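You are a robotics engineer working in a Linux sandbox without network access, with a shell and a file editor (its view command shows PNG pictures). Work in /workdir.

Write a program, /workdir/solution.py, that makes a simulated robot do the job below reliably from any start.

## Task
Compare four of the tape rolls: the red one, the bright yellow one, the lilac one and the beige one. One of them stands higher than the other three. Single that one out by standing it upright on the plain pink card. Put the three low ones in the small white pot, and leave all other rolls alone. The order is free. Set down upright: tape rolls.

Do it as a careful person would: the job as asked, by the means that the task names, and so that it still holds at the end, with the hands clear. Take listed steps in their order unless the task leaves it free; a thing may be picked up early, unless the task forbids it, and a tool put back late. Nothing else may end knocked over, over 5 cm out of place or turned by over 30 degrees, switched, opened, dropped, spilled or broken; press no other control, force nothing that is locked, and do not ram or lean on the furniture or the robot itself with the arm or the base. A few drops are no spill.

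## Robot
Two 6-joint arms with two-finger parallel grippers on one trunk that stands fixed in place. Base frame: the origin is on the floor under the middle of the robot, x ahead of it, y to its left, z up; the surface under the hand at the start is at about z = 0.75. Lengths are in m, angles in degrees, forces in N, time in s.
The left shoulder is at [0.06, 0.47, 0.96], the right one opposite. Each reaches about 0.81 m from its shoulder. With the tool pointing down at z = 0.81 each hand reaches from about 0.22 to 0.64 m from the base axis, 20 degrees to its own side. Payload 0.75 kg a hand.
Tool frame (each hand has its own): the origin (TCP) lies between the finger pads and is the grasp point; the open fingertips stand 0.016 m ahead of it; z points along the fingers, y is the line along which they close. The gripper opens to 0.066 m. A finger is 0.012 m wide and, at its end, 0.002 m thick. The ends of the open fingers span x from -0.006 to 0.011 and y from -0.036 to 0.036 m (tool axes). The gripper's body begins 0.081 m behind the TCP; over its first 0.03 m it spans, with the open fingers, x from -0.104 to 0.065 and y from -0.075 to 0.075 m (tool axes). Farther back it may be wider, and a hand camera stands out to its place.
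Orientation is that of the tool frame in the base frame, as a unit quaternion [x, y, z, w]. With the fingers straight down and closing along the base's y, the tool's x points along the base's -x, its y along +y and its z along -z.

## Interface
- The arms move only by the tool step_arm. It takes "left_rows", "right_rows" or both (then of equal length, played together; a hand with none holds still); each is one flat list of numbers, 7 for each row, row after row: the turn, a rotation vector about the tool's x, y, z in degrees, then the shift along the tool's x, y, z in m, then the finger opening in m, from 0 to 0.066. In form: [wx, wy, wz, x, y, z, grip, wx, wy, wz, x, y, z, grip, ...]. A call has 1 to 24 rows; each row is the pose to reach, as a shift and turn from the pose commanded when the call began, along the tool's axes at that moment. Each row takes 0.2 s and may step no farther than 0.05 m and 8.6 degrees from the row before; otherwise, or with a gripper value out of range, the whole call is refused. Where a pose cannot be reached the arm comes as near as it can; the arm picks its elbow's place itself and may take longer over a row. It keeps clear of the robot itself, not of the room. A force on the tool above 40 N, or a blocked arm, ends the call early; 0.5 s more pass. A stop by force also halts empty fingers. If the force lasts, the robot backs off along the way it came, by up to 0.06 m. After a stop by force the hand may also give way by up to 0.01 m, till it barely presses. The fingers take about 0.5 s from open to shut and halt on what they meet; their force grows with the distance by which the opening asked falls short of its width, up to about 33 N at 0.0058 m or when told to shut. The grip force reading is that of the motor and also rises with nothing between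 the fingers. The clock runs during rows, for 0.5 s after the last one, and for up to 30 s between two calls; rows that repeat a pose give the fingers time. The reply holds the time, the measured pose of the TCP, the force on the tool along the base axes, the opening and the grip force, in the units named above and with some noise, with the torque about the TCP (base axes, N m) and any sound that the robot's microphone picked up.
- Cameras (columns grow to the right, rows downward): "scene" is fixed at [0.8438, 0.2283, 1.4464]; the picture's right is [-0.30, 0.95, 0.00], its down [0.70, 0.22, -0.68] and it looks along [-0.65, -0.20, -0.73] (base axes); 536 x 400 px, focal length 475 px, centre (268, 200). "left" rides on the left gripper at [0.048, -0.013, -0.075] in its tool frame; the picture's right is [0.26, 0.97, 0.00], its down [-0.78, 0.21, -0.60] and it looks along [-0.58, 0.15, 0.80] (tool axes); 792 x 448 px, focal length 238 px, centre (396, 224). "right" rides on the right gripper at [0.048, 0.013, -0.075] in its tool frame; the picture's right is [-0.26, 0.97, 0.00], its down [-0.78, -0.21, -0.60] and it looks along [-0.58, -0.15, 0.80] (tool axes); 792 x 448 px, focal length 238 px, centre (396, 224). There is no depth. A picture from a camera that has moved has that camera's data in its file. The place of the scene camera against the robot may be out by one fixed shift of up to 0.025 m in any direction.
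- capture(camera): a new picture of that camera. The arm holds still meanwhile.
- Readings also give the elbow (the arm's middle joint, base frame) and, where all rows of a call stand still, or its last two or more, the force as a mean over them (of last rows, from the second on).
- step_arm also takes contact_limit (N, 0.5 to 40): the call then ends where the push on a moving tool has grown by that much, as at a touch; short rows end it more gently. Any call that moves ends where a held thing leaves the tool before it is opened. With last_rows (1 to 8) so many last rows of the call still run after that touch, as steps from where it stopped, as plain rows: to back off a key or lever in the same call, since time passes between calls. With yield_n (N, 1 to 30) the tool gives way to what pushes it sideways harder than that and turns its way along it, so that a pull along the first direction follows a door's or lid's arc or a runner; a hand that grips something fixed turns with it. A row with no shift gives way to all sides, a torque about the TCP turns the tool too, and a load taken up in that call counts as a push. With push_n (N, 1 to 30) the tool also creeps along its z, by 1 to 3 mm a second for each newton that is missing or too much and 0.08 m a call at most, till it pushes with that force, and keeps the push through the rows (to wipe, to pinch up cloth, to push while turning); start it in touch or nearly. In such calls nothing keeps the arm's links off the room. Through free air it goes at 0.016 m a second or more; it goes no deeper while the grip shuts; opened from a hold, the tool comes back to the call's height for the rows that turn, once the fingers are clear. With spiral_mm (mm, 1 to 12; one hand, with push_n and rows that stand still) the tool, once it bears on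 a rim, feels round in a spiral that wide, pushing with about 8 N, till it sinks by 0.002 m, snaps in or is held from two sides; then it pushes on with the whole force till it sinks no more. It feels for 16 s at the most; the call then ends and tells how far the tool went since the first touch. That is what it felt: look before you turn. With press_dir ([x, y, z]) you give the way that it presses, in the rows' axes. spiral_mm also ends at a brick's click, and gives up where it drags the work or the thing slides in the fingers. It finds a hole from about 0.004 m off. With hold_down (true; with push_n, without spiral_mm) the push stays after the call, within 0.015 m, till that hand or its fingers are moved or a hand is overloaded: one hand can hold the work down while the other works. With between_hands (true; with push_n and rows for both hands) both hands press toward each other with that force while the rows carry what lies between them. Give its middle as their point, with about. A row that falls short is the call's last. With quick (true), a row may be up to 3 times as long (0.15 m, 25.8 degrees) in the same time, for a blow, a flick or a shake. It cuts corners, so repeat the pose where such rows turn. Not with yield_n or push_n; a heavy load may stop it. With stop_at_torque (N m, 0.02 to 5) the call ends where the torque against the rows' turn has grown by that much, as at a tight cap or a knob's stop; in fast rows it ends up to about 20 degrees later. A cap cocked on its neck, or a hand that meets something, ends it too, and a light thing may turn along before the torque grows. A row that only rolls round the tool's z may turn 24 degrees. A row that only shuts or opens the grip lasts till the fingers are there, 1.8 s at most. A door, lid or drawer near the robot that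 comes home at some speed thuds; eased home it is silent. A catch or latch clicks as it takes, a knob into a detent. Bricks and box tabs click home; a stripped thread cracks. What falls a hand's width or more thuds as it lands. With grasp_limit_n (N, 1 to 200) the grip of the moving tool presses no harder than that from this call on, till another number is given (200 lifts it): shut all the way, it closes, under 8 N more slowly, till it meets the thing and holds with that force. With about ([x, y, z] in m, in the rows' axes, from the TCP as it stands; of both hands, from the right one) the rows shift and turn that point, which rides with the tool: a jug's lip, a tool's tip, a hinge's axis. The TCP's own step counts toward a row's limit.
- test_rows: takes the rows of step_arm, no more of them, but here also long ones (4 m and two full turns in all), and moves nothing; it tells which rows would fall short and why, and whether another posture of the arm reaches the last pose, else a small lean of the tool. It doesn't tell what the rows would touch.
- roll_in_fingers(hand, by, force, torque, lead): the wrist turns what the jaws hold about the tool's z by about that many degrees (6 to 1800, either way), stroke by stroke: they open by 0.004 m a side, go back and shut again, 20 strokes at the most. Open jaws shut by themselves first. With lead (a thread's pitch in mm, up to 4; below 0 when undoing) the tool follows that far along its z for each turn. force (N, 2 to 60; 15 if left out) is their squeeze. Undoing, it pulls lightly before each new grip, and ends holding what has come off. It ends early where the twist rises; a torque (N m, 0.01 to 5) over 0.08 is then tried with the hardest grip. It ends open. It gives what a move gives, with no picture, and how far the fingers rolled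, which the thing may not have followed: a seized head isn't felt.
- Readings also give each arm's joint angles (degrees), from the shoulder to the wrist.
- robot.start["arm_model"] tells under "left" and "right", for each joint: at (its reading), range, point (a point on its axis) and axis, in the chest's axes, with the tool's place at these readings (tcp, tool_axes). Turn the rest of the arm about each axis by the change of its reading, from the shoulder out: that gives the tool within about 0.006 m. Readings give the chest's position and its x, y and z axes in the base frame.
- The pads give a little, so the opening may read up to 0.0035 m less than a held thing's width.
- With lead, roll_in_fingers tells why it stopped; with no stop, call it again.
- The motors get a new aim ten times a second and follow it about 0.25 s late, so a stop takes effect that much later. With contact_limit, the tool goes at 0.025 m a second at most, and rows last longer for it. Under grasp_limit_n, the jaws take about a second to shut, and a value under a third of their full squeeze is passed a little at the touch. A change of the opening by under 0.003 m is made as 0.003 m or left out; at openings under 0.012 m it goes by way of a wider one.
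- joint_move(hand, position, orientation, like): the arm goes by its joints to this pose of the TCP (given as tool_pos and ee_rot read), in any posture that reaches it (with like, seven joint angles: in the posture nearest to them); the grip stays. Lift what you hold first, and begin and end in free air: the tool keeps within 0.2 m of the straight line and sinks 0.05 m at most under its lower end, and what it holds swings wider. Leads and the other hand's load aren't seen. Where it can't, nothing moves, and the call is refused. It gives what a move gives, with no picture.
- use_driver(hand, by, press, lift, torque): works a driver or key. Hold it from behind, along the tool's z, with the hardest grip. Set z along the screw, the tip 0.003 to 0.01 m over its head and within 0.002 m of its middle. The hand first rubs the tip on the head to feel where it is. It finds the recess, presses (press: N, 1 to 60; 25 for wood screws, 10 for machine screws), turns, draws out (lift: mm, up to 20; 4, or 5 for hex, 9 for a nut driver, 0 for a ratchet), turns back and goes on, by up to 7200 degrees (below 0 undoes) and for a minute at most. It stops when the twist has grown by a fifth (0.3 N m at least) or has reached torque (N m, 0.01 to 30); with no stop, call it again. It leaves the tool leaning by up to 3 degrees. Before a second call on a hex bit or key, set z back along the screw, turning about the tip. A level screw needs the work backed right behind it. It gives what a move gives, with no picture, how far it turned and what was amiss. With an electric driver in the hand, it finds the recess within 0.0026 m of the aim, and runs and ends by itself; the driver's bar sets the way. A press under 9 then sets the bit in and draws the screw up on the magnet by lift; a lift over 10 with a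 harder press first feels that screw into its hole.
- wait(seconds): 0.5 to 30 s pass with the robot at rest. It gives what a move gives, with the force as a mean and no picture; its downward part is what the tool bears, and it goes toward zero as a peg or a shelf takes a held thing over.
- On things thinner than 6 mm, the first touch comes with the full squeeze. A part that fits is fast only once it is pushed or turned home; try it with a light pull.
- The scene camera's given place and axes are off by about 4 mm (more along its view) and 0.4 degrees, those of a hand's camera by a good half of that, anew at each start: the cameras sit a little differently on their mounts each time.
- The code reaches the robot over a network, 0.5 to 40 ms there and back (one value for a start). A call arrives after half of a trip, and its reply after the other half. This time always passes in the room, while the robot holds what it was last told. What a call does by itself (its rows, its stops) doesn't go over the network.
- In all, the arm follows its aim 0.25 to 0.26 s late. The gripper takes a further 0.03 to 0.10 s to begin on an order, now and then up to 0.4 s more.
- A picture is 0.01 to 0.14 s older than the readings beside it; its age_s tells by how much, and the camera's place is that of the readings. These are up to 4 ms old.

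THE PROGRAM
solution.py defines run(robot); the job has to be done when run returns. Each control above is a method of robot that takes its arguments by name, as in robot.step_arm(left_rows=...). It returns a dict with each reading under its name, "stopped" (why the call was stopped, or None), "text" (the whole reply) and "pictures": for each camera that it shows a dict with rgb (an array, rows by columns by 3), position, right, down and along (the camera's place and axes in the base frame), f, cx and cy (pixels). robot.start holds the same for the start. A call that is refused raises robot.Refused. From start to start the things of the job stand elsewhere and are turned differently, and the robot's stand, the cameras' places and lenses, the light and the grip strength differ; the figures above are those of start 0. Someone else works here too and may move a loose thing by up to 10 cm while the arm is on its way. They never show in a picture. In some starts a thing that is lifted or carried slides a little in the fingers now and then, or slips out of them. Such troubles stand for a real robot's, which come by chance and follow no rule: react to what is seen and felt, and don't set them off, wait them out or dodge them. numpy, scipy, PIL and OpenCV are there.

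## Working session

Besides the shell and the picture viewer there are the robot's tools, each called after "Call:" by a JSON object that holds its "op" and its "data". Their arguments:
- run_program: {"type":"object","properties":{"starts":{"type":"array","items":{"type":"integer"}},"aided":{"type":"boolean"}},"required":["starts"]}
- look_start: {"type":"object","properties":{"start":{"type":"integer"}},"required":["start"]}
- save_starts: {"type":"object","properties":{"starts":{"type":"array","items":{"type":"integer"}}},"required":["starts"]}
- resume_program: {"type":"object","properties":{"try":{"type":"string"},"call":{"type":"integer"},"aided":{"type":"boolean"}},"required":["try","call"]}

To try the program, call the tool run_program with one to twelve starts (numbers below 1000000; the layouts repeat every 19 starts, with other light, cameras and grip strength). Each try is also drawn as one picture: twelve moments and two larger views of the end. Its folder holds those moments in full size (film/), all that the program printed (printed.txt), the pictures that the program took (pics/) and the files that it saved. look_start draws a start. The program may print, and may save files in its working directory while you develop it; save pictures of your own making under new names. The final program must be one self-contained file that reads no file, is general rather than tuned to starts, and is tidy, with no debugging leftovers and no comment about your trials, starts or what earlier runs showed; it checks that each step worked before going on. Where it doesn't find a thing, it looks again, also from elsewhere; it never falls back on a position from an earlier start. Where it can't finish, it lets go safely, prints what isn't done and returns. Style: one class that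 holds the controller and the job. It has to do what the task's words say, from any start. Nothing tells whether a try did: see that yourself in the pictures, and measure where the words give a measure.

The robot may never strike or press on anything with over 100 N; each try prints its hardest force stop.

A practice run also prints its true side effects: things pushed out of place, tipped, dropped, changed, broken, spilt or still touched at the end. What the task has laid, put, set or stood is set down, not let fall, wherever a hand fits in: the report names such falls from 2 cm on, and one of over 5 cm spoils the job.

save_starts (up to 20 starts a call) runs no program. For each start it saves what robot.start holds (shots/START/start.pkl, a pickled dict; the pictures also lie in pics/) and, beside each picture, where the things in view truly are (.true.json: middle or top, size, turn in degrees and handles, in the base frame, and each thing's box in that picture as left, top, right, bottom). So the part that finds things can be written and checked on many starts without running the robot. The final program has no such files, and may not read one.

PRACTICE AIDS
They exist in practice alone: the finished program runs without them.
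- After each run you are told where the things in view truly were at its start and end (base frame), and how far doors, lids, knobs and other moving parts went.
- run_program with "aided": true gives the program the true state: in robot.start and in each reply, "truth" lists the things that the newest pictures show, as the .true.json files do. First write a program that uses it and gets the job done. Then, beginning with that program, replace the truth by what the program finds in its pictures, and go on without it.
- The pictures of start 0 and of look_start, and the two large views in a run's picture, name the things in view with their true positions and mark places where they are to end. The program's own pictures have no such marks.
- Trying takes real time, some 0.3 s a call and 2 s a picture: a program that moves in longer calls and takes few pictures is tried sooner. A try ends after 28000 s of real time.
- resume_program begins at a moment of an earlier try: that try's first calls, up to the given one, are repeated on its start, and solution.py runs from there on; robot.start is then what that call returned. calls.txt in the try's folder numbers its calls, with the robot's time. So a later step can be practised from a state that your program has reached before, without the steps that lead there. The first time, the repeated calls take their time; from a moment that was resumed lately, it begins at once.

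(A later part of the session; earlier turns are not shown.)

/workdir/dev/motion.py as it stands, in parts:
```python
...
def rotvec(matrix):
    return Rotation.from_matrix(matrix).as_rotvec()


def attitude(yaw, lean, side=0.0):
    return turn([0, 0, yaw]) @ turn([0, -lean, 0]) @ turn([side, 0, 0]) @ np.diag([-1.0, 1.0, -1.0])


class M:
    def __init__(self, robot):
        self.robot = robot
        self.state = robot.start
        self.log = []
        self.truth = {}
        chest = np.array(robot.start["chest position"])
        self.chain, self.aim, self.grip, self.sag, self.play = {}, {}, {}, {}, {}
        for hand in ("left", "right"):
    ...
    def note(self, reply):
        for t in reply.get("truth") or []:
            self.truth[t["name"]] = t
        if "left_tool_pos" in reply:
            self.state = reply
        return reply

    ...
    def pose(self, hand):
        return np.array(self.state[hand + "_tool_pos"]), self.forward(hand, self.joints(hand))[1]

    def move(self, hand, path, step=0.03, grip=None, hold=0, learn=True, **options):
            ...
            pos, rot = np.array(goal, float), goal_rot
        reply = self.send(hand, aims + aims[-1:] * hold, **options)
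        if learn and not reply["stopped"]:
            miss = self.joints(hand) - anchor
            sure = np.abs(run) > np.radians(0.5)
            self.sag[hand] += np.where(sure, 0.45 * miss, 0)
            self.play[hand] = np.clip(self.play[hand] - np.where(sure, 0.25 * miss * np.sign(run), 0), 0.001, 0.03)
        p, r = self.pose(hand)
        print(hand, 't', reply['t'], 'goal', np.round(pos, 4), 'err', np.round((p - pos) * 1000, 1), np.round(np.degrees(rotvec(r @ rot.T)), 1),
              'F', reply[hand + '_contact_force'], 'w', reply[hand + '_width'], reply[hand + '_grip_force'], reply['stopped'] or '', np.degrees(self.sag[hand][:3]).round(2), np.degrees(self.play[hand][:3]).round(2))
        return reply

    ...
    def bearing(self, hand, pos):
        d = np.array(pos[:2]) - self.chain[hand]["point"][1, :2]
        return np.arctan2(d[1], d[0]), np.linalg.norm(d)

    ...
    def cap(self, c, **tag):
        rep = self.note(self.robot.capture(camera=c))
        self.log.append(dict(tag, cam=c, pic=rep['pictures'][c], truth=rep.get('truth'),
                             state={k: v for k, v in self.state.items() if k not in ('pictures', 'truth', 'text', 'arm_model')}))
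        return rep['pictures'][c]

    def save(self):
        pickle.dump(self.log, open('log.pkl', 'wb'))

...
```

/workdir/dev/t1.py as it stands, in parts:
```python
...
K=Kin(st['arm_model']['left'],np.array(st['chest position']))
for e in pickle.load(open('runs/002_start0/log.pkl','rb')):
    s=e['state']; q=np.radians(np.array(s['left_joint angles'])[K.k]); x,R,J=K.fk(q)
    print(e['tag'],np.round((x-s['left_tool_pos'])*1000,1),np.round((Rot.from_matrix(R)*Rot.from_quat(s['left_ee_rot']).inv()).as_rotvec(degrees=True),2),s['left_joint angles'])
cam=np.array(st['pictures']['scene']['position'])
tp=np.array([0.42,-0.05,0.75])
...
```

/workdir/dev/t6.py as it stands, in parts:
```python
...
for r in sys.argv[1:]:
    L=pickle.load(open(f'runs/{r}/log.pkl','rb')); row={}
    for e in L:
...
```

View /workdir/pics/a.png

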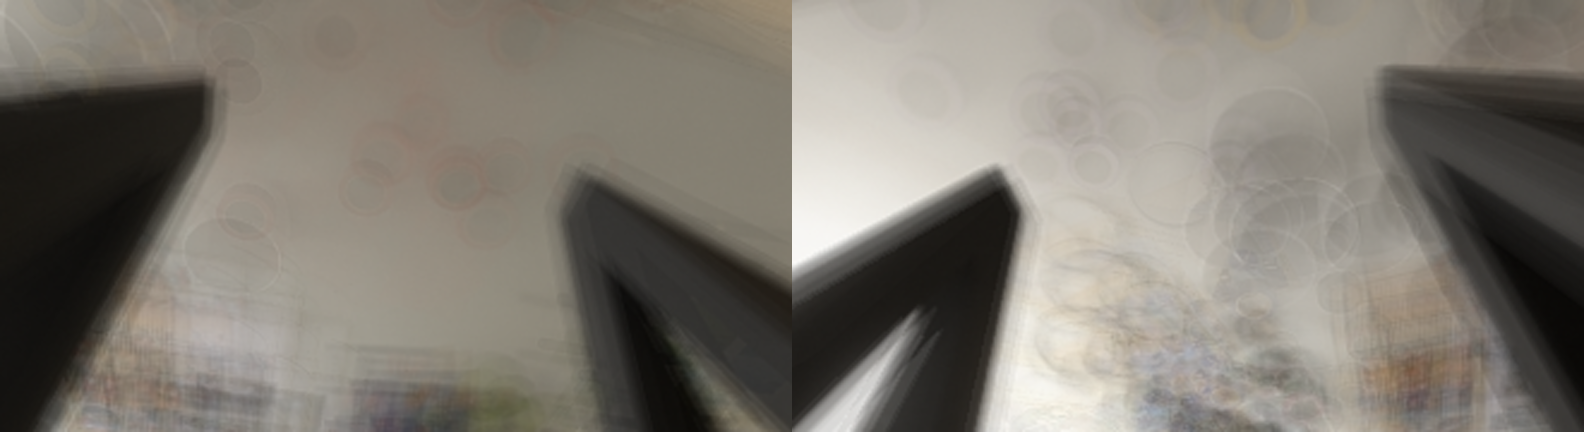

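```bash
cd /workdir; cat > dev/vision.py <<'E'
from types import SimpleNamespace

import cv2
import numpy as np
from scipy.spatial.transform import Rotation

UP = np.array([0.0, 0.0, 1.0])
TABLE = 0.75
ROLL_RADIUS = 0.0215
POT_HEIGHT = 0.070
POT_WALL = [(0.0352, 0.0), (0.0352, 0.008), (0.0349, 0.016), (0.0345, 0.024), (0.0339, 0.032), (0.0331, 0.040),
            (0.0321, 0.048), (0.0308, 0.056), (0.0290, 0.064)]
POT_RINGS = [(0.0328, 0.0, "rise"), (0.0255, 0.066, "rise")]
TINT = {"red": (1, -1, 0), "yellow": (0.4, 0.4, -0.8), "lilac": (0.3, -1.5, 1.2), "beige": (1.2, 0.3, -1.5), "card": (2, -1.4, -0.6),
        "pot": (0, 0, 0)}
HOLE = {"red": 0.0142, "yellow": 0.0142, "lilac": 0.0142, "beige": 0.0125}
CORE = 0.0016
TIP = dict(z=0.016, x0=-0.004, x1=0.007, y=0.0, thick=0.001, s0=0.42, s1=0.19, inner=0.09, outer=0.44)


def turn(vector):
    return Rotation.from_rotvec(vector).as_matrix()


def unit(v):
    return v / np.linalg.norm(v, axis=-1, keepdims=True)


def project(view, points):
    c = (points - view.eye) @ view.axes.T
    return view.centre + view.f * c[..., :2] / np.maximum(c[..., 2:], 1e-3)


def rays(view, pixels):
    xy = (np.asarray(pixels, float) - view.centre) / view.f
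    return np.concatenate([xy, np.ones(xy.shape[:-1] + (1,))], -1) @ view.axes


def on_plane(view, pixels, z):
    d = rays(view, pixels)
    return view.eye + d * (z - view.eye[2]) / np.minimum(d[..., 2:], -1e-3)


def sample(image, pixels):
    p = pixels.astype(np.float32)
    return cv2.remap(image, p[..., 0], p[..., 1], cv2.INTER_LINEAR, borderMode=cv2.BORDER_CONSTANT)


def make_view(picture, eye=None, axes=None, hidden=()):
    view = SimpleNamespace(
        eye=np.array(picture["position"] if eye is None else eye, float),
        axes=np.array([picture[k] for k in ("right", "down", "along")] if axes is None else axes, float),
        f=picture["f"], centre=np.array([picture["cx"], picture["cy"]]) - 0.5)
    rgb = picture["rgb"].astype(np.float32)
    view.free = np.zeros(rgb.shape[:2], np.float32)
    view.free[2:-2, 2:-2] = 1
    for body in hidden:
        hide(view, body)
    grid = np.stack(np.meshgrid(np.arange(0.28, 0.6, 0.005), np.arange(-0.32, 0.32, 0.005), [TABLE]), -1)[:, :, 0]
    pixels = project(view, grid)
    colours = sample(rgb, pixels)[sample(view.free, pixels) > 0.9]
    if len(colours) < 200:
        colours = rgb[::4, ::4][view.free[::4, ::4] > 0]
    plain = (colours.min(1) > 0.7 * colours.max(1)) & (colours.max(1) < 245) & (colours.min(1) > 60)
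    white = np.median(colours[plain] / colours[plain].mean(1, keepdims=True), 0) if plain.sum() > 20 else np.ones(3)
    view.level = float(np.median(colours[plain])) if plain.sum() > 20 else 128.0
    view.glare = (rgb.min(2) > 235).astype(np.float32)
    view.rgb = cv2.GaussianBlur(rgb / white.astype(np.float32), (0, 0), 0.6)
    return view


def hide(view, body, margin=4):
    hull = cv2.convexHull(np.clip(project(view, body), -3000, 3000).round().astype(np.int32))
    cv2.fillConvexPoly(view.free, hull, 0)
    cv2.polylines(view.free, [hull], True, 0, 2 * margin)


def finger(width, side, depths, tip=TIP):
    """Corners of a finger's sections in the tool frame: [depth, corner, xyz]."""
    d = np.asarray(depths, float)
    inner = width / 2 + tip["y"] + tip["inner"] * d
    outer = width / 2 + tip["y"] + tip["thick"] + tip["outer"] * np.minimum(d, 0.06)
    back, front = tip["x0"] - tip["s0"] * d, tip["x1"] + tip["s1"] * d
    corners = [(back, inner), (front, inner), (front, outer), (back, outer)]
    return np.stack([np.stack([x, side * y, tip["z"] - d], -1) for x, y in corners], 1)


def find_edges(view, points, tangents, outward, kinds, tint, reach):
    """Searches across a projected contour; gives the edge pixels, the normals and the edges' strengths."""
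    pixels = project(view, points)
    along = unit(project(view, points + 1e-4 * tangents) - pixels)
    normal = along[:, ::-1] * [1, -1]
    normal *= np.where(((project(view, points + 1e-4 * outward) - pixels) * normal).sum(1) < 0, -1, 1)[:, None]
    steps = np.arange(-reach - 1, reach + 1.01, 0.5)
    line = pixels[:, None] + steps[None, :, None] * normal[:, None]
    colour = sum(sample(view.rgb, line + k * along[:, None]) for k in (-1, 0, 1)) / 3
    slope = (colour[:, 2:] - colour[:, :-2]) * (128 / view.level)
    light, hue = slope.mean(2), slope @ np.array(tint, np.float32)
    kinds = np.asarray(kinds)[:, None]
    strength = np.select(
        [kinds == "rise", kinds == "tint", kinds == "untint", kinds == "beige"],
        [light, hue, -hue, np.hypot(np.maximum(-hue, 0), 0.6 * light)], np.abs(light))
    steps = steps[1:-1]
    peak = (strength[:, 1:-1] >= strength[:, :-2]) & (strength[:, 1:-1] > strength[:, 2:]) & (strength[:, 1:-1] > 0)
    rank = peak * np.sqrt(np.abs(strength[:, 1:-1])) * np.exp(-0.5 * (steps[1:-1] / reach) ** 2)
    i, k = np.arange(len(points)), rank.argmax(1) + 1
    a, b, c = strength[i, k - 1], strength[i, k], strength[i, k + 1]
    found = pixels + (steps[k] + 0.25 * np.clip((a - c) / np.minimum(a - 2 * b + c, -1e-6), -1, 1))[:, None] * normal
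    seen = (sample(view.free, pixels[None])[0] > 0.99) & (sample(view.free, found[None])[0] > 0.99)
    return found, normal, np.where(peak[i, k - 1] & seen, b, 0), seen


def pixel_slopes(view, points, normal):
    """How far a contour point moves along its normal in the picture for a shift in space."""
    c = (points - view.eye) @ view.axes.T
    return view.f / c[:, 2:] * np.c_[normal, -(normal * c[:, :2]).sum(1) / c[:, 2]] @ view.axes


def contour(view, name, top, axis, height, inside=True):
    """The visible edges of a roll or the pot: points, tangents, outward directions, kinds and depths."""
    u = unit(np.cross(axis, np.eye(3)[np.argmin(np.abs(axis))]))
    angles = np.linspace(0, 2 * np.pi, 72, endpoint=False)[:, None]
    radial = np.cos(angles) * u + np.sin(angles) * np.cross(axis, u)
    if name == "pot":
        wall, rings, kind = POT_WALL, POT_RINGS[:2 if inside else 1], "any"
    else:
        wall, kind = [(ROLL_RADIUS, 0.0), (ROLL_RADIUS, height)], "beige" if name == "beige" else "untint"
        rings = [(HOLE[name], 0.0, "rise")] + ([] if name == "beige" else [(HOLE[name] + CORE, 0.0, "tint")])
    parts = []
    if (view.eye - top) @ axis > 0:
        for radius, depth, ring_kind in rings:
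            p = top + radius * radial - depth * axis
            exit_ = p + (view.eye - p) * (depth / ((view.eye - p) @ axis))[:, None]
            keep = np.linalg.norm(exit_ - top, axis=1) < (rings[0][0] - 0.002 if depth else 1)
            parts += [(p[i], np.cross(axis, radial[i]), radial[i], ring_kind, depth) for i in np.flatnonzero(keep)]
    skin = np.array([top + r * radial - d * axis for r, d in wall])
    hull = cv2.convexHull(project(view, skin).reshape(-1, 2).astype(np.float32), returnPoints=False)[:, 0]
    for a, b in zip(hull, np.roll(hull, -1)):
        (ia, ka), (ib, kb) = divmod(a, 72), divmod(b, 72)
        n = 1 if ia == ib else max(1, int(abs(wall[ia][1] - wall[ib][1]) / 0.003))
        for s in (np.arange(n) + 0.5) / n:
            parts.append((skin[ia, ka] * (1 - s) + skin[ib, kb] * s, unit(skin[ib, kb] - skin[ia, ka]), radial[ka], kind,
                          wall[ia][1] * (1 - s) + wall[ib][1] * s))
    return [np.array(column) for column in zip(*parts)]


def fit(view, name, top, height, axis=UP, tilt=0.03, rise=1e-4, floor=None, inside=True, reach=0.004):
    """Fits a roll or the pot to the picture's edges; tilt, rise and floor are the spreads of the priors."""
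    top, axis0, height0, foot0 = np.array(top, float), axis, height, top[2] - height
    basis = np.linalg.svd(axis0[None])[2][1:]
    scale = view.f / max((top - view.eye) @ view.axes[2], 0.02)
    for span in (1, 1, 0.6, 0.6, 0.35, 0.25, 0.25):
        window = max(1.5, round(2 * span * reach * scale) / 2)
        points, tangents, outward, kinds, depth = contour(view, name, top, axis, height, inside)
        found, normal, strength, seen = find_edges(view, points, tangents, outward, kinds, TINT[name], window)
        slopes = pixel_slopes(view, points, normal)
        jac = np.c_[slopes, np.cross(points - top, slopes) @ basis.T, -(slopes @ axis) * depth / height]
        miss = ((found - project(view, points)) * normal).sum(1)
        prior = [np.r_[np.eye(3)[k], 0, 0, 0] / 0.05 for k in range(3)]
        prior += [np.eye(6)[3] / tilt, np.eye(6)[4] / tilt, np.eye(6)[5] / rise]
        aim = [0, 0, 0, *(basis @ np.cross(axis, axis0) / tilt), (height0 - height) / rise]
        if floor:
            prior.append((np.eye(6)[2] - np.eye(6)[5]) / floor)
            aim.append((foot0 - top[2] + height) / floor)
        step = np.zeros(6)
        for _ in range(4):
            weight = np.sqrt(np.clip(strength / 10, 0, 1) / (1 + ((miss - jac @ step) / (0.3 * window)) ** 2))
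            a = np.vstack([jac * weight[:, None], prior])
            step = np.linalg.solve(a.T @ a, a.T @ np.r_[miss * weight, aim])
        top, axis, height = top + step[:3], turn(step[3:5] @ basis) @ axis, float(np.clip(height + step[5], 0.005, 0.08))
    good = (strength > 3) & (np.abs(miss - jac @ step) < max(0.7, 0.0005 * scale))
    return SimpleNamespace(name=name, top=top, axis=axis, height=height, seen=seen.mean(), scale=scale,
                           match=good.sum() / max(seen.sum(), 1), spread=np.sqrt(np.diag(np.linalg.inv(a.T @ a))),
                           dbg=(points, found, good, kinds, miss - jac @ step, depth, strength))
E
cat > dev/common.py <<'E'
import pickle,numpy as np,cv2,sys,json,glob
sys.path.insert(0,'/workdir/dev')
np.set_printoptions(linewidth=220,suppress=True,precision=2)
NAMES={'beige':'wide map tape roll','card':'pink journalling card','pot':'small white pot','red':'spare red tape roll','lilac':'spare lilac tape roll','yellow':'spare mustard tape roll'}
from scipy.spatial.transform import Rotation
def toolpose(e,h=None):
    h=h or e['cam']; s=e['state']
    return np.array(s[h+'_tool_pos']),Rotation.from_quat(s[h+'_ee_rot']).as_matrix(),s[h+'_width']
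def crop(V,view,rgb,r,size=260,half=None):
    pts,found,good=r.dbg[:3]; px=V.project(view,pts); c=(px.max(0)+px.min(0))/2; half=half or max(16,np.ptp(px,axis=0).max()*.62)
    k=size/2/half; Mx=np.array([[k,0,size/2-k*c[0]],[0,k,size/2-k*c[1]]])
    im=cv2.warpAffine(rgb,Mx,(size,size),flags=cv2.INTER_CUBIC)
    for p,g in zip(px,good):
        q=(Mx@np.r_[p,1]*16).round().astype(int); cv2.circle(im,tuple(q),12,(0,255,0) if g else (255,0,255),-1,cv2.LINE_AA,4)
    return im
def sheet(ims,cols,out='pics/a.png'):
    ims=list(ims); ims+=[np.zeros_like(ims[0])]*(-len(ims)%cols)
    cv2.imwrite(out,np.vstack([np.hstack(ims[i:i+cols]) for i in range(0,len(ims),cols)])[...,::-1])
E
cat > dev/t8.py <<'E'
from common import *
import vision as V
# finger model fit
data=[]
for s in range(39):
    st=pickle.load(open(f'shots/{s}/start.pkl','rb'))
    for cam in ('left','right'):
        p=st['pictures'][cam]; R=Rotation.from_quat(st[cam+'_ee_rot']).as_matrix()
        v=V.make_view(p); v.eye=R.T@(p['position']-st[cam+'_tool_pos']); v.axes=v.axes@R
        data.append((v,st[cam+'_width'],cam,p['rgb']))
def outline(w,tip):
    P=[];T=[];O=[]
    for side in (-1,1):
        d=np.arange(0.002,0.03,0.001); f=V.finger(w,side,d,tip); g=V.finger(w,side,d+.001,tip)
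        for k,o in ((0,[-1,-side*.5,0]),(2,[1,side*.5,0])):
            P+=list(f[:,k]); T+=list(V.unit(g[:,k]-f[:,k])); O+=[o]*len(d)
        f=V.finger(w,side,[0],tip)[0]
        for s in np.linspace(.15,.85,10): P.append(f[0]*s+f[1]*(1-s)); T.append([1,0,0]); O.append([0,-side,1])
    return np.array(P),np.array(T,float),np.array(O,float)
tip=dict(V.TIP); keys=['z','x0','x1','y','thick','s0','s1','inner','outer']
sig=np.array([.003,.003,.003,.002,.0005,.02,.02,.02,.02]); t0=np.array([tip[k] for k in keys])
off=np.zeros((len(data),3))
for it,win in enumerate((9,9,6,4,3,2,2)):
    A=[];B=[];n=len(data)
    for i,(v,w,cam,_) in enumerate(data):
        P,T,O=outline(w,tip); P=P+off[i]
        f,nm,st,seen=V.find_edges(v,P,T,O,['rise']*len(P),(0,0,0),win)
        sl=V.pixel_slopes(v,P,nm); miss=((f-V.project(v,P))*nm).sum(1)
        J=np.zeros((len(P),9+3*n)); J[:,9+3*i:12+3*i]=sl
        for j,k in enumerate(keys):
            t2=dict(tip); t2[k]+=1e-4; J[:,j]=((outline(w,t2)[0]+off[i]-P)/1e-4*sl).sum(1)
        wt=np.sqrt(np.clip(st/20,0,1)/(1+(miss/(.4*win))**2))
        A.append(J*wt[:,None]); B.append(miss*wt)
    rms=np.sqrt(np.mean(np.concatenate(B)**2))
    sg=np.r_[sig,np.full(3*n,.0013)]; cur=np.r_[np.array([tip[k] for k in keys])-t0,off.ravel()]
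    A=np.vstack(A+[np.diag(1/sg)]); x=np.linalg.solve(A.T@A,A.T@np.r_[np.concatenate(B),-cur/sg])
    for j,k in enumerate(keys): tip[k]+=x[j]
    off+=x[9:].reshape(-1,3)
    print(round(rms,2),{k:round(float(v),4) for k,v in tip.items()})
print(off[0::2].mean(0)*1e3,off[1::2].mean(0)*1e3,off.std(0)*1e3,np.abs(off).max(0)*1e3)
E
python3 dev/t8.py
```

```text
2.27 {'z': 0.0166, 'x0': -0.0024, 'x1': 0.0074, 'y': 0.0001, 'thick': 0.0019, 's0': 0.3546, 's1': 0.1933, 'inner': 0.086, 'outer': 0.4452}
1.16 {'z': 0.0127, 'x0': -0.0001, 'x1': 0.0091, 'y': -0.0013, 'thick': 0.0029, 's0': 0.3627, 's1': 0.1963, 'inner': 0.1002, 'outer': 0.4523}
0.51 {'z': 0.0113, 'x0': 0.0007, 'x1': 0.0097, 'y': -0.0018, 'thick': 0.0029, 's0': 0.3652, 's1': 0.1966, 'inner': 0.1025, 'outer': 0.4532}
0.33 {'z': 0.0114, 'x0': 0.0007, 'x1': 0.0097, 'y': -0.0017, 'thick': 0.0029, 's0': 0.365, 's1': 0.1966, 'inner': 0.1023, 'outer': 0.4532}
0.28 {'z': 0.0115, 'x0': 0.0007, 'x1': 0.0097, 'y': -0.0017, 'thick': 0.0028, 's0': 0.3638, 's1': 0.1966, 'inner': 0.1016, 'outer': 0.4529}
0.21 {'z': 0.0114, 'x0': 0.0007, 'x1': 0.0097, 'y': -0.0017, 'thick': 0.0028, 's0': 0.3636, 's1': 0.1962, 'inner': 0.1014, 'outer': 0.4539}
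0.21 {'z': 0.0114, 'x0': 0.0007, 'x1': 0.0097, 'y': -0.0017, 'thick': 0.0028, 's0': 0.3635, 's1': 0.1963, 'inner': 0.1013, 'outer': 0.4533}
[-0.35 -0.66  0.53] [ 0.39  0.97 -0.55] [2.08 1.52 2.43] [5.16 3.36 5.31]
```

```bash
cd /workdir; python3 - <<'E'
import re
s=open('dev/t8.py').read()
s=s.replace("def outline","""for e in pickle.load(open('runs/002_start0/log.pkl','rb')):
    if e['cam']=='left' and e['tag'] in ('g43','g20'):
        p=e['pic']; t,R,w=toolpose(e); v=V.make_view(p); v.eye=R.T@(p['position']-t); v.axes=v.axes@R; data.append((v,w,'x',p['rgb']))
def outline""")
s=s.replace("J[:,9+3*i:12+3*i]=sl","ii=0 if cam=='x' else i; J[:,9+3*ii:12+3*ii]=sl").replace("off+=x[9:].reshape(-1,3)","off+=x[9:].reshape(-1,3); off[78:]=off[0]")
s=s.replace("(9,9,6,4,3,2,2)","(9,9,9,6,4,3,2,2,2)").replace("wt=np.sqrt(np.clip","wt=(4 if cam=='x' or i==0 else 1)*np.sqrt(np.clip").replace("3*n,.0013","3*n,.002")
s+="print(off[0]*1e3); print((off[:78:2]*1e3).round(1)[[0,19,38,1,20,2,21]])\n"
open('dev/t8.py','w').write(s)
E
python3 dev/t8.py | tail -11
```

```text
0.26 {'z': 0.0157, 'x0': -0.0017, 'x1': 0.0082, 'y': -0.0001, 'thick': 0.0017, 's0': 0.3554, 's1': 0.1972, 'inner': 0.098, 'outer': 0.4543}
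0.26 {'z': 0.0157, 'x0': -0.0017, 'x1': 0.0082, 'y': -0.0001, 'thick': 0.0017, 's0': 0.3554, 's1': 0.1972, 'inner': 0.098, 'outer': 0.4541}
[-0.49 -0.11  0.71] [ 0.28  0.38 -0.43] [2.27 1.37 2.71] [5.4  3.13 5.69]
[-4.85 -1.09  5.69]
[[-4.8 -1.1  5.7]
 [ 0.9  0.1 -1.8]
 [-1.1 -0.4  4.2]
 [ 1.1 -0.8  0.2]
 [-1.1 -2.5  1.3]
 [ 3.9  1.4 -1.1]
 [ 1.3  1.5 -0.4]]
```

```bash
cd /workdir; python3 - <<'E'
s=open('dev/vision.py').read()
s=s.replace("TIP = dict(z=0.016, x0=-0.004, x1=0.007, y=0.0, thick=0.001, s0=0.42, s1=0.19, inner=0.09, outer=0.44)","TIP = dict(z=0.0157, x0=-0.0017, x1=0.0082, y=0.0, thick=0.0017, s0=0.356, s1=0.197, inner=0.098, outer=0.454)")
s+='''

def mount_error(view, width):
    """Shift of a hand camera on its mount, from the fingers' outline; the view is in the tool frame."""
    points, tangents, outward = [], [], []
    for side in (-1, 1):
        corners = finger(width, side, np.arange(0.002, 0.031, 0.001))
        for k, out in ((0, -1), (2, 1)):
            points += list(corners[:, k])
            tangents += [unit(corners[-1, k] - corners[0, k])] * len(corners)
            outward += [(out, 0.5 * out * side, 0)] * len(corners)
        end = finger(width, side, [0])[0]
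        points += list(np.linspace(end[0], end[1], 14)[2:-2])
        tangents += [(1, 0, 0)] * 10
        outward += [(0, -side, 1)] * 10
    points, tangents, outward = (np.array(a, float) for a in (points, tangents, outward))
    shift = np.zeros(3)
    for window in (12, 12, 8, 5, 3, 2):
        found, normal, strength, _ = find_edges(view, points - shift, tangents, outward, ["rise"] * len(points), (0, 0, 0), window)
        jac = -pixel_slopes(view, points - shift, normal)
        miss, step = ((found - project(view, points - shift)) * normal).sum(1), np.zeros(3)
        for _ in range(4):
            weight = np.sqrt(np.clip(strength / 20, 0, 1) / (1 + ((miss - jac @ step) / (0.3 * window)) ** 2))
            a = np.vstack([jac * weight[:, None], np.eye(3) / 0.004])
            step = np.linalg.solve(a.T @ a, a.T @ np.r_[miss * weight, -shift / 0.004])
        shift += step
    return shift, np.mean((strength > 5) & (np.abs(miss - jac @ step) < 0.8))
'''
open('dev/vision.py','w').write(s)
E
cat >> dev/common.py <<'E'
def calib(V,L):
    out={}
    for h in ('left','right'):
        S=[]
        for e in L:
            if e['cam']==h and e['state'][h+'_width']>.06:
                t,R,w=toolpose(e); p=e['pic']; v=V.make_view(p); v.eye=R.T@(p['position']-t); v.axes=v.axes@R
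                s,q=V.mount_error(v,w)
                if q>.7: S.append(s)
        if S: out[h]=np.median(S,0); out[h+'sd']=np.std(S,0)
    return out
def handview(V,e,cal):
    t,R,w=toolpose(e); p=e['pic']
    return V.make_view(p,eye=p['position']+R@cal[e['cam']],hidden=[t+V.finger(w,s,[0,.06]).reshape(-1,3)@R.T for s in(-1,1)])
E
cat > dev/t9.py <<'E'
from common import *
import vision as V
ims=[]
for r in sys.argv[1:]:
    L=pickle.load(open(f'runs/{r}/log.pkl','rb')); cal=calib(V,L); print(r,{k:v*1e3 for k,v in cal.items()})
    for e in L:
        n=e['name'].replace('tall','beige')
        if n in('card','end'): continue
        v=handview(V,e,cal); t=[t for t in e['truth'] if t['name']==NAMES[n]]
        if not t: continue
        t=t[0]; h={'pot':.07,'beige':.045}.get(n,.015); c=np.r_[t['centre'][:2],.75+h]
        best=None
        for dx in (-.012,0,.012):
            for dy in (-.012,0,.012):
                q=V.fit(v,n,c+[dx,dy,0],h,tilt=.08)
                if best is None or q.match>best.match: best=q
        q=V.fit(v,n,best.top,h,axis=best.axis,tilt=.08,reach=.002)
        p,R,w=toolpose(e); dR=np.cross(q.axis,V.UP); true=c-V.turn(dR)@(q.top-p)
        print(e['cam'][0],'%6s'%n,e['dz'],'match %.2f'%q.match,'tilt',np.degrees(dR[:2]),'+-',np.degrees(q.spread[3:5]),'tcp err',(true-p)*1e3)
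        if e['dz']==.04 or e['dz']==.13: ims.append(crop(V,v,e['pic']['rgb'],q,size=156))
sheet(ims,10)
E
python3 dev/t9.py 006_start3 006_start6 006_start12 006_start18
```

```text
006_start3 {'left': array([-1.79, -1.48,  3.7 ]), 'leftsd': array([0.21, 0.33, 0.13]), 'right': array([-1.66, -1.46,  2.18]), 'rightsd': array([0.4 , 0.23, 0.34])}
l  beige 0.13 match 0.76 tilt [0.71 1.44] +- [0.39 0.41] tcp err [ 4.37 -0.2  -0.82]
l  beige 0.075 match 0.72 tilt [0.84 1.48] +- [0.29 0.28] tcp err [ 3.29  0.7  -0.6 ]
l  beige 0.04 match 0.73 tilt [0.43 1.28] +- [0.39 0.41] tcp err [5.05 0.52 1.86]
r    pot 0.13 match 0.75 tilt [0.23 2.18] +- [0.25 0.25] tcp err [-1.49 -3.87 -0.6 ]
r    pot 0.075 match 0.64 tilt [0.06 3.  ] +- [0.24 0.22] tcp err [ 2.29 -6.34  0.04]
r    pot 0.04 match 0.66 tilt [0.03 2.5 ] +- [0.21 0.19] tcp err [ 2.61 -7.24  0.49]
r    red 0.13 match 0.82 tilt [-1.29  5.72] +- [1.   0.86] tcp err [ 6.57 -6.1   3.89]
r    red 0.075 match 0.76 tilt [-1.9   5.26] +- [0.78 0.68] tcp err [ 6.26 -7.31  1.39]
r    red 0.04 match 0.71 tilt [-2.13  5.02] +- [0.63 0.56] tcp err [ 4.99 -8.82  2.21]
r  lilac 0.13 match 0.82 tilt [1.07 6.08] +- [1.23 1.01] tcp err [ 5.93 -3.24  1.7 ]
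r  lilac 0.075 match 0.81 tilt [0.98 5.78] +- [0.94 0.76] tcp err [ 3.58 -5.9   0.74]
r  lilac 0.04 match 0.79 tilt [0.65 5.79] +- [0.75 0.63] tcp err [ 2.78 -6.72  0.88]
r yellow 0.13 match 0.77 tilt [0.8  6.87] +- [1.35 1.16] tcp err [ 4.97 -3.44  4.32]
r yellow 0.075 match 0.74 tilt [0.83 6.86] +- [1.22 1.01] tcp err [ 4.05 -5.63  1.65]
r yellow 0.04 match 0.71 tilt [0.02 6.12] +- [0.92 0.77] tcp err [ 2.06 -6.16  2.06]
006_start6 {'left': array([ 0.3 , -0.55, -2.3 ]), 'leftsd': array([0.16, 0.26, 0.1 ]), 'right': array([-3.07, -0.8 ,  4.41]), 'rightsd': array([0.21, 0.24, 0.16])}
l  beige 0.13 match 0.76 tilt [-1.69  7.33] +- [0.42 0.51] tcp err [4.33 3.69 0.6 ]
l  beige 0.075 match 0.71 tilt [-1.33  7.09] +- [0.35 0.36] tcp err [2.83 4.   0.7 ]
l  beige 0.04 match 0.72 tilt [-1.27  6.93] +- [0.3 0.3] tcp err [3.56 4.86 1.6 ]
l    red 0.13 match 0.87 tilt [-2.36  7.04] +- [0.98 1.17] tcp err [9.94 2.67 0.91]
l    red 0.075 match 0.83 tilt [-2.11  6.95] +- [0.7  0.87] tcp err [ 9.03  6.15 -1.66]
l    red 0.04 match 0.84 tilt [-1.24  6.19] +- [0.56 0.68] tcp err [ 7.73  8.17 -0.87]
r    pot 0.13 match 0.75 tilt [-2.09  0.42] +- [0.26 0.26] tcp err [ 1.6   2.58 -3.4 ]
r    pot 0.075 match 0.74 tilt [-1.16 -0.79] +- [0.19 0.22] tcp err [-0.65 -0.43 -2.78]
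r    pot 0.04 match 0.67 tilt [-2.29  0.61] +- [0.2 0.2] tcp err [ 1.73  0.92 -3.09]
r  lilac 0.13 match 0.83 tilt [-1.57  4.4 ] +- [0.96 1.09] tcp err [ 9.36  1.93 -1.02]
r  lilac 0.075 match 0.84 tilt [-1.4   3.83] +- [0.67 0.83] tcp err [ 5.11  0.37 -3.4 ]
r  lilac 0.04 match 0.79 tilt [-1.7   3.54] +- [0.52 0.65] tcp err [ 1.91  0.5  -2.53]
r yellow 0.13 match 0.86 tilt [-2.62  1.76] +- [0.96 0.88] tcp err [ 4.53  1.84 -0.91]
r yellow 0.075 match 0.80 tilt [-3.11  2.41] +- [0.72 0.72] tcp err [ 3.98  1.25 -2.94]
r yellow 0.04 match 0.75 tilt [-2.91  2.29] +- [0.58 0.57] tcp err [ 1.95  0.58 -2.31]
006_start12 {'left': array([-0.88, -0.51,  4.35]), 'leftsd': array([0.22, 0.21, 0.22]), 'right': array([-0.92, -0.43,  0.97]), 'rightsd': array([0.16, 0.2 , 0.07])}
l  beige 0.13 match 0.37 tilt [6.18 2.31] +- [0.76 0.8 ] tcp err [ 14.32 -23.84  15.57]
l  beige 0.075 match 0.35 tilt [2.75 0.82] +- [0.68 0.63] tcp err [  5.91 -11.58  13.69]
l  beige 0.04 match 0.72 tilt [ 0.83 -1.67] +- [0.28 0.28] tcp err [-0.16 -7.81 -1.01]
l    pot 0.13 match 0.52 tilt [ 0.63 -4.1 ] +- [0.3  0.34] tcp err [-4.41 -3.05  0.55]
l    pot 0.075 match 0.48 tilt [ 3.83 -0.4 ] +- [0.44 0.3 ] tcp err [ 0.81 -9.29  3.06]
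l    pot 0.04 match 0.60 tilt [ 0.86 -4.17] +- [0.18 0.23] tcp err [-2.51 -6.15 -0.02]
l    red 0.13 match 0.89 tilt [2.17 0.65] +- [0.84 1.06] tcp err [ 7.34 -9.94  3.21]
l    red 0.075 match 0.87 tilt [2.32 0.55] +- [0.61 0.84] tcp err [ 3.2  -7.84  0.65]
l    red 0.04 match 0.83 tilt [1.61 0.44] +- [0.48 0.63] tcp err [ 1.31 14.99  0.74]
r  lilac 0.13 match 0.78 tilt [1.18 5.5 ] +- [1.5 1.2] tcp err [ 4.32 -0.48  3.09]
r  lilac 0.075 match 0.81 tilt [1.09 6.46] +- [1.05 1.  ] tcp err [ 5.02 -1.66  1.05]
r  lilac 0.04 match 0.81 tilt [1.59 5.44] +- [0.81 0.84] tcp err [ 2.34 -2.21  0.95]
r yellow 0.13 match 0.79 tilt [-1.05  4.63] +- [1.28 1.09] tcp err [ 3.64 -2.82  4.87]
r yellow 0.075 match 0.73 tilt [-0.89  5.29] +- [1.04 0.89] tcp err [ 3.54 -2.99  3.02]
r yellow 0.04 match 0.75 tilt [-0.94  5.4 ] +- [0.77 0.68] tcp err [ 2.8  -3.22  3.01]
006_start18 {'left': array([ 0.54, -1.91, -0.51]), 'leftsd': array([0.2 , 0.12, 0.24]), 'right': array([ 3.85,  1.  , -0.94]), 'rightsd': array([0.22, 0.21, 0.14])}
r  beige 0.13 match 0.69 tilt [-1.16  1.29] +- [0.42 0.44] tcp err [ 4.2   2.71 -2.98]
r  beige 0.075 match 0.64 tilt [-0.62  1.54] +- [0.31 0.34] tcp err [ 3.83  1.61 -2.24]
r  beige 0.04 match 0.68 tilt [-1.36  0.96] +- [0.28 0.26] tcp err [ 2.15  2.9  -0.51]
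r    pot 0.13 match 0.75 tilt [-1.03  0.05] +- [0.28 0.28] tcp err [ 0.92  6.36 -3.18]
r    pot 0.075 match 0.72 tilt [-0.53 -1.2 ] +- [0.23 0.23] tcp err [-0.99  0.55 -0.1 ]
r    pot 0.04 match 0.72 tilt [-0.81 -0.98] +- [0.21 0.24] tcp err [ 0.35  1.19 -0.1 ]
r    red 0.13 match 0.88 tilt [-2.19  2.62] +- [0.94 0.93] tcp err [5.68 2.34 3.37]
r    red 0.075 match 0.79 tilt [-2.27  2.36] +- [0.71 0.74] tcp err [3.48 2.88 0.05]
r    red 0.04 match 0.76 tilt [-2.18  2.12] +- [0.58 0.62] tcp err [1.83 2.58 0.49]
r  lilac 0.13 match 0.87 tilt [-1.28  3.75] +- [1.23 1.3 ] tcp err [10.66  6.5  -0.36]
r  lilac 0.075 match 0.83 tilt [-0.77  3.42] +- [0.95 1.02] tcp err [ 4.99  1.72 -1.18]
r  lilac 0.04 match 0.82 tilt [-0.66  3.36] +- [0.74 0.85] tcp err [ 3.25  1.6  -1.12]
r yellow 0.13 match 0.86 tilt [-1.23  1.68] +- [1.16 1.08] tcp err [4.79 2.08 1.37]
r yellow 0.075 match 0.75 tilt [-1.37  2.38] +- [0.86 0.88] tcp err [3.73 2.57 0.38]
r yellow 0.04 match 0.74 tilt [-1.42  2.81] +- [0.68 0.72] tcp err [2.79 2.9  0.52]
```

View /workdir/pics/a.png

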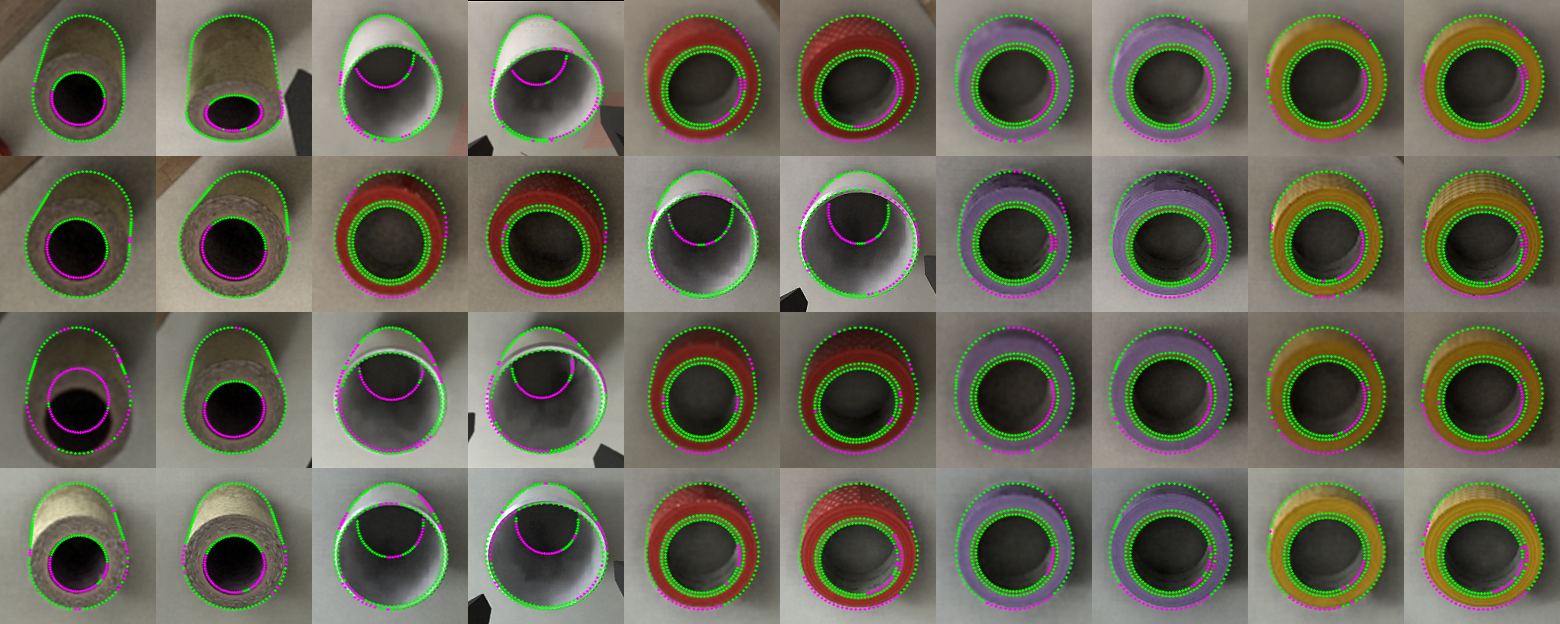

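```bash
cd /workdir; cat > dev/t10.py <<'E'
from common import *
import vision as V
obs={n:[] for n in('red','lilac','yellow','beige','pot')}
H={'pot':.07,'beige':.045}
for r in sys.argv[1:]:
    L=pickle.load(open(f'runs/{r}/log.pkl','rb')); cal=calib(V,L)
    for e in L:
        n=e['name'].replace('tall','beige')
        if n in('card','end'): continue
        v=handview(V,e,cal); t=[t for t in e['truth'] if t['name']==NAMES[n]]
        if not t: continue
        t=t[0]; h=H.get(n,.015); c=np.r_[t['centre'][:2],.75+h]
        q=max((V.fit(v,n,c+[dx,dy,0],h,tilt=.08) for dx in (-.012,0,.012) for dy in (-.012,0,.012)),key=lambda q:q.match)
        if q.match>.5: obs[n].append([v,q,e])
core={n:V.CORE for n in obs}
for n,O in obs.items():
    h=H.get(n,.015)
    for it in range(6):
        N=None; V.CORE=core[n]
        for o in O:
            v,q,e=o; q=o[1]=V.fit(v,n,q.top,h,axis=q.axis,tilt=.2,reach=.003)
            P,T,Out,K,D=V.contour(v,n,q.top,q.axis,h); win=3 if it<3 else 2
            f,nm,st,seen=V.find_edges(v,P,T,Out,K,V.TINT[n],win); sl=V.pixel_slopes(v,P,nm); miss=((f-V.project(v,P))*nm).sum(1)
            b=np.linalg.svd(q.axis[None])[2][1:]; Jp=np.c_[sl,np.cross(P-q.top,sl)@b.T]; rad=(sl*Out).sum(1); ax=-(sl@q.axis)
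            if n=='pot':
                dd=np.array([d for r_,d in V.POT_WALL]); W=np.array([np.interp(D,dd,np.eye(len(dd))[k]) for k in range(len(dd))]).T
                Js=np.c_[rad*((K=='rise')&(D==0)),rad*((K=='rise')&(D>0)),ax*((K=='rise')&(D>0)),(rad*(K=='any'))[:,None]*W]
                sg=np.r_[1,1,.05,.01,np.ones(len(dd)-1)*.5]*1e-3
            else:
                Js=np.c_[rad*(K=='rise'),rad*(K=='tint'),ax*D/h]; sg=np.array([1,1,1])*1e-3
            w=np.sqrt(np.clip(st/10,0,1)/(1+(miss/(.4*win))**2))[:,None]; Jp=Jp*w; Js=Js*w; m=miss*w[:,0]
            Pr=np.eye(len(m))-Jp@np.linalg.pinv(Jp)
            if N is None: N=np.diag(1/sg**2); g=0
            N=N+Js.T@Pr@Js; g=g+Js.T@Pr@m
        x=np.linalg.solve(N,g)
        if n=='pot':
            V.POT_RINGS=[(V.POT_RINGS[0][0]+x[0],0,'rise'),(V.POT_RINGS[1][0]+x[1],V.POT_RINGS[1][1]+x[2],'rise')]
            V.POT_WALL=[(r_+d_,z) for (r_,z),d_ in zip(V.POT_WALL,x[3:])]
        else:
            V.HOLE[n]+=x[0]; core[n]+=x[1]-x[0]; h+=x[2]
    print(n,len(O),'match',np.mean([o[1].match for o in O]).round(2),(np.array([V.HOLE.get(n,0),core[n],h])*1e3))
print(np.array([r[:2] for r in V.POT_RINGS])*1e3,np.array(V.POT_WALL).T*1e3)
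sheet([crop(V,o[0],o[2]['pic']['rgb'],o[1],size=390) for o in obs['pot'][:8]],4)
E
python3 dev/t10.py 006_start3 006_start6 006_start12 006_start18
```

```text
red 12 match 0.94 [14.73  1.79 14.8 ]
lilac 12 match 0.9 [14.69  1.68 14.47]
yellow 12 match 0.9 [14.73  1.76 15.38]
beige 10 match 0.98 [13.46  0.64 43.78]
pot 11 match 0.78 [ 0.   1.6 70. ]
[[33.32  0.  ]
 [26.34 65.98]] [[35.2  34.07 34.61 35.31 34.58 34.53 33.15 31.37 30.26]
 [ 0.    8.   16.   24.   32.   40.   48.   56.   64.  ]]
```

View /workdir/pics/a.png

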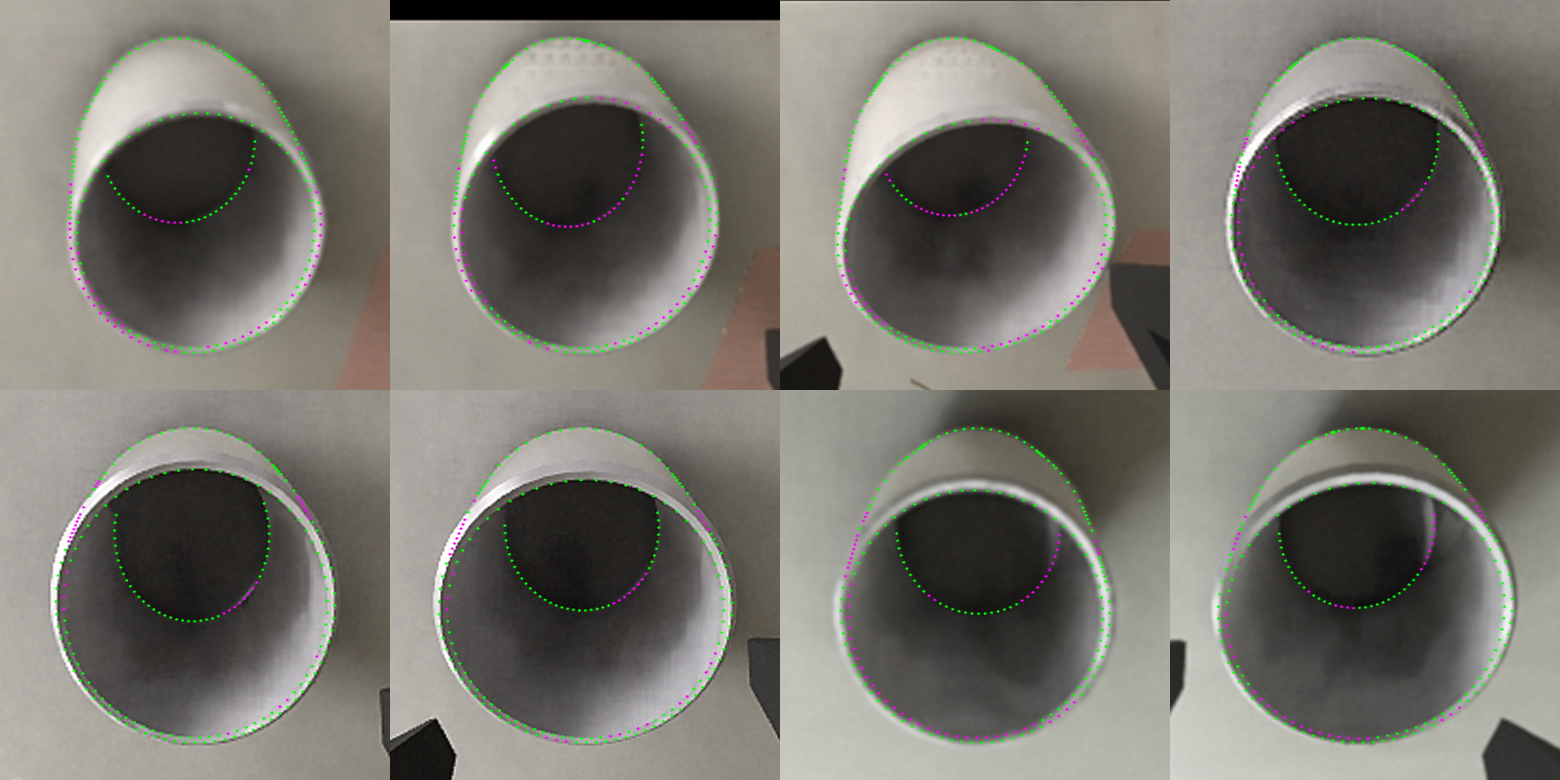

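```bash
cd /workdir; python3 - <<'E'
import re
s=open('dev/vision.py').read()
s=re.sub(r"POT_WALL = .*?\nPOT_RINGS = [^\n]*\n","POT_WALL = [(0.0354, 0.001), (0.0353, 0.012), (0.0351, 0.024), (0.0347, 0.032), (0.0342, 0.040), (0.0331, 0.048),\n            (0.0317, 0.056), (0.0300, 0.064)]\nPOT_RINGS = [(0.0333, 0.0, \"rise\"), (0.0262, 0.066, \"rise\")]\n",s,flags=re.S)
s=s.replace('HOLE = {"red": 0.0142, "yellow": 0.0142, "lilac": 0.0142, "beige": 0.0125}','HOLE = {"red": 0.0147, "yellow": 0.0147, "lilac": 0.0147, "beige": 0.0135}').replace("CORE = 0.0016","CORE = 0.00175")
open('dev/vision.py','w').write(s)
s=open('dev/motion.py').read()
s=s.replace("        print(hand, 't'","        dbg(hand, 't'").replace("class M:","def dbg(*a):\n    print(*a, file=open('dbg.txt', 'a'))\n\n\nclass M:")
s=s.replace("'tall':","'beige':")
open('dev/motion.py','w').write(s)
E
cat > dev/exp.py <<'E'
np.set_printoptions(linewidth=220,suppress=True,precision=4)
class X(M):
    def __init__(s,robot):
        M.__init__(s,robot); s.err={h:np.eye(3) for h in('left','right')}; s.mount={}
        for h in s.err:
            p=robot.start['pictures'][h]; t,R=s.pose(h); v=make_view(p); v.eye=R.T@(p['position']-t); v.axes=v.axes@R
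            s.mount[h]=mount_error(v,s.state[h+'_width'])[0]
        for h in s.err:
            p=np.array([0.27,0.36 if h=='left' else -0.36,1.0]); R=attitude(s.bearing(h,p)[0],0)
            s.note(robot.joint_move(hand=h,position=list(p),orientation=list(Rotation.from_matrix(R).as_quat()))); s.aim[h]=(p,R)
    def true(s,h):
        p,R=s.pose(h); return p,s.err[h]@R
    def view(s,h,**tag):
        pic=s.cap(h,**tag); t,R=s.pose(h); E=s.err[h]; w=s.state[h+'_width']
        return make_view(pic,eye=t+E@(pic['position']-t+R@s.mount[h]),axes=np.array([pic[k] for k in('right','down','along')])@E.T,
                         hidden=[t+finger(w,k,[0,.06]).reshape(-1,3)@(E@R).T for k in(-1,1)])
    def see(s,h,n,top,wide=False,held=None,**tag):
        v=s.view(h,name=n,**tag); H={'pot':.07,'beige':.044}.get(n,.015)
        if held is not None:
            p,R=s.true(h); a=np.linspace(0,6.28,24)[:,None]; c=p+R@held
            ring=.0215*(np.cos(a)*[1,0,0]+np.sin(a)*[0,1,0]); hide(v,np.vstack([c+ring,c+ring-[0,0,.015]]))
        g=(-.012,0,.012) if wide else (0,)
        q=max((fit(v,n,top+[dx,dy,0],H,tilt=.06 if wide else .02,inside=held is None) for dx in g for dy in g),key=lambda q:q.match)
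        q=fit(v,n,q.top,H,axis=q.axis,tilt=.03,reach=.002,inside=held is None)
        dR=turn(np.cross(q.axis,UP)); p=s.pose(h)[0]; s.err[h]=dR@s.err[h]; top2=p+dR@(q.top-p)
        dbg('  see',n,'match %.2f seen %.2f'%(q.match,q.seen),top2,'shift',((top2-top)*1e3).round(1),'err',np.degrees(rotvec(s.err[h])).round(1))
        return top2
    def go(s,h,p,R,fine=0,**k):
        for i in range(1+fine):
            rep=s.move(h,[(np.array(p),s.err[h].T@R)],**k)
            if np.linalg.norm(s.pose(h)[0]-p)<.0012: break
        return rep
    def top(s,n):
        t=s.truth[NAMES[n]]; return np.r_[t['centre'][:2],t['foot_top_z'][1]]
    def tr(s,n):
        t=s.truth[NAMES[n]]; dbg('  TRUTH',n,t['centre'],t['tilt'],t['foot_top_z'])
def transfer(b,h,n,mode,e,depth,force=15):
    top=b.top(n); yaw=b.bearing(h,top)[0]; lean=np.radians(4.5); R=attitude(yaw,lean)
    tip=np.array([.0032,0,.0157])
    off={'out':0,'in':0,'wall':.0175}[mode]; w={'out':.066,'in':0.0,'wall':.022}[mode]
    b.go(h,top+[0,0,.11]-R@tip,R,grip=.066); top=b.see(h,n,b.top(n),True)
    side=R[:,1]*off
    b.go(h,top+[0,0,.03]+side-R@tip,R,step=.015); top=b.see(h,n,top)
    b.go(h,top+[0,0,.008]+side-R@tip,R,step=.015,grip=w,fine=2); top=b.see(h,n,top)
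    b.go(h,top+[0,0,-e]+side-R@tip,R,step=.006,fine=2); b.view(h,name=n,tag='pre')
    r=b.note(b.robot.step_arm(**{h+'_rows':[0,0,0,0,0,0,.024 if mode=='in' else 0]*4},grasp_limit_n=force)); b.grip[h]=.024 if mode=='in' else 0
    dbg('GRIP',mode,r[h+'_width'],r[h+'_grip_force']); b.view(h,name=n,tag='shut'); b.tr(n)
    p,R1=b.true(h); held=R1.T@(top-p); w=r[h+'_width']
    b.go(h,p+[0,0,.03],R,step=.01); b.view(h,name=n,tag='lift'); b.tr(n)
    b.go(h,p+[0,0,.11],R); b.tr(n)
    if b.top(n)[2]<.78: dbg('NOT HELD'); b.go(h,p+[0,0,.11],R,grip=.066); return
    pot=b.top('pot'); R=attitude(b.bearing(h,pot)[0],lean); side=R[:,1]*(.008 if mode=='wall' else 0)
    b.go(h,pot+[0,0,.05]+side-R@tip,R); pot=b.see(h,'pot',b.top('pot'),True,held); b.tr(n)
    b.go(h,pot+[0,0,.02]+side-R@tip,R,step=.01,fine=2); pot=b.see(h,'pot',pot,False,held)
    for d in depth:
        b.go(h,pot+[0,0,-d]+side-R@tip,R,step=.006,fine=1); b.view(h,name='pot',tag='in'); b.tr(n); b.tr('pot')
    g=0 if mode=='in' else w+.007
    r=b.note(b.robot.step_arm(**{h+'_rows':[0,0,0,0,0,0,g]*3})); b.grip[h]=g; dbg('RELEASE',r[h+'_width'],r['text'][-200:] if 'sound' in r['text'] else '')
    b.view(h,name='pot',tag='rel'); b.tr(n); b.tr('pot')
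    b.go(h,pot+[0,0,.06]+side-R@tip,R,step=.015); b.view(h,name='pot',tag='after'); b.tr(n); b.tr('pot')
E
cat > dev/e5.py <<'E'
def run(robot):
    b=X(robot)
    transfer(b,'right','yellow','out',.008,[0,.012,.018,.024])
    transfer(b,'right','lilac','in',.011,[0,.02,.03])
    transfer(b,'right','lilac','wall',.010,[0,.02,.03]) if b.top('lilac')[2]<.77 else 0
    b.save()
E
cat dev/motion.py dev/vision.py dev/exp.py dev/e5.py > solution.py
```

```text
(no output)
```

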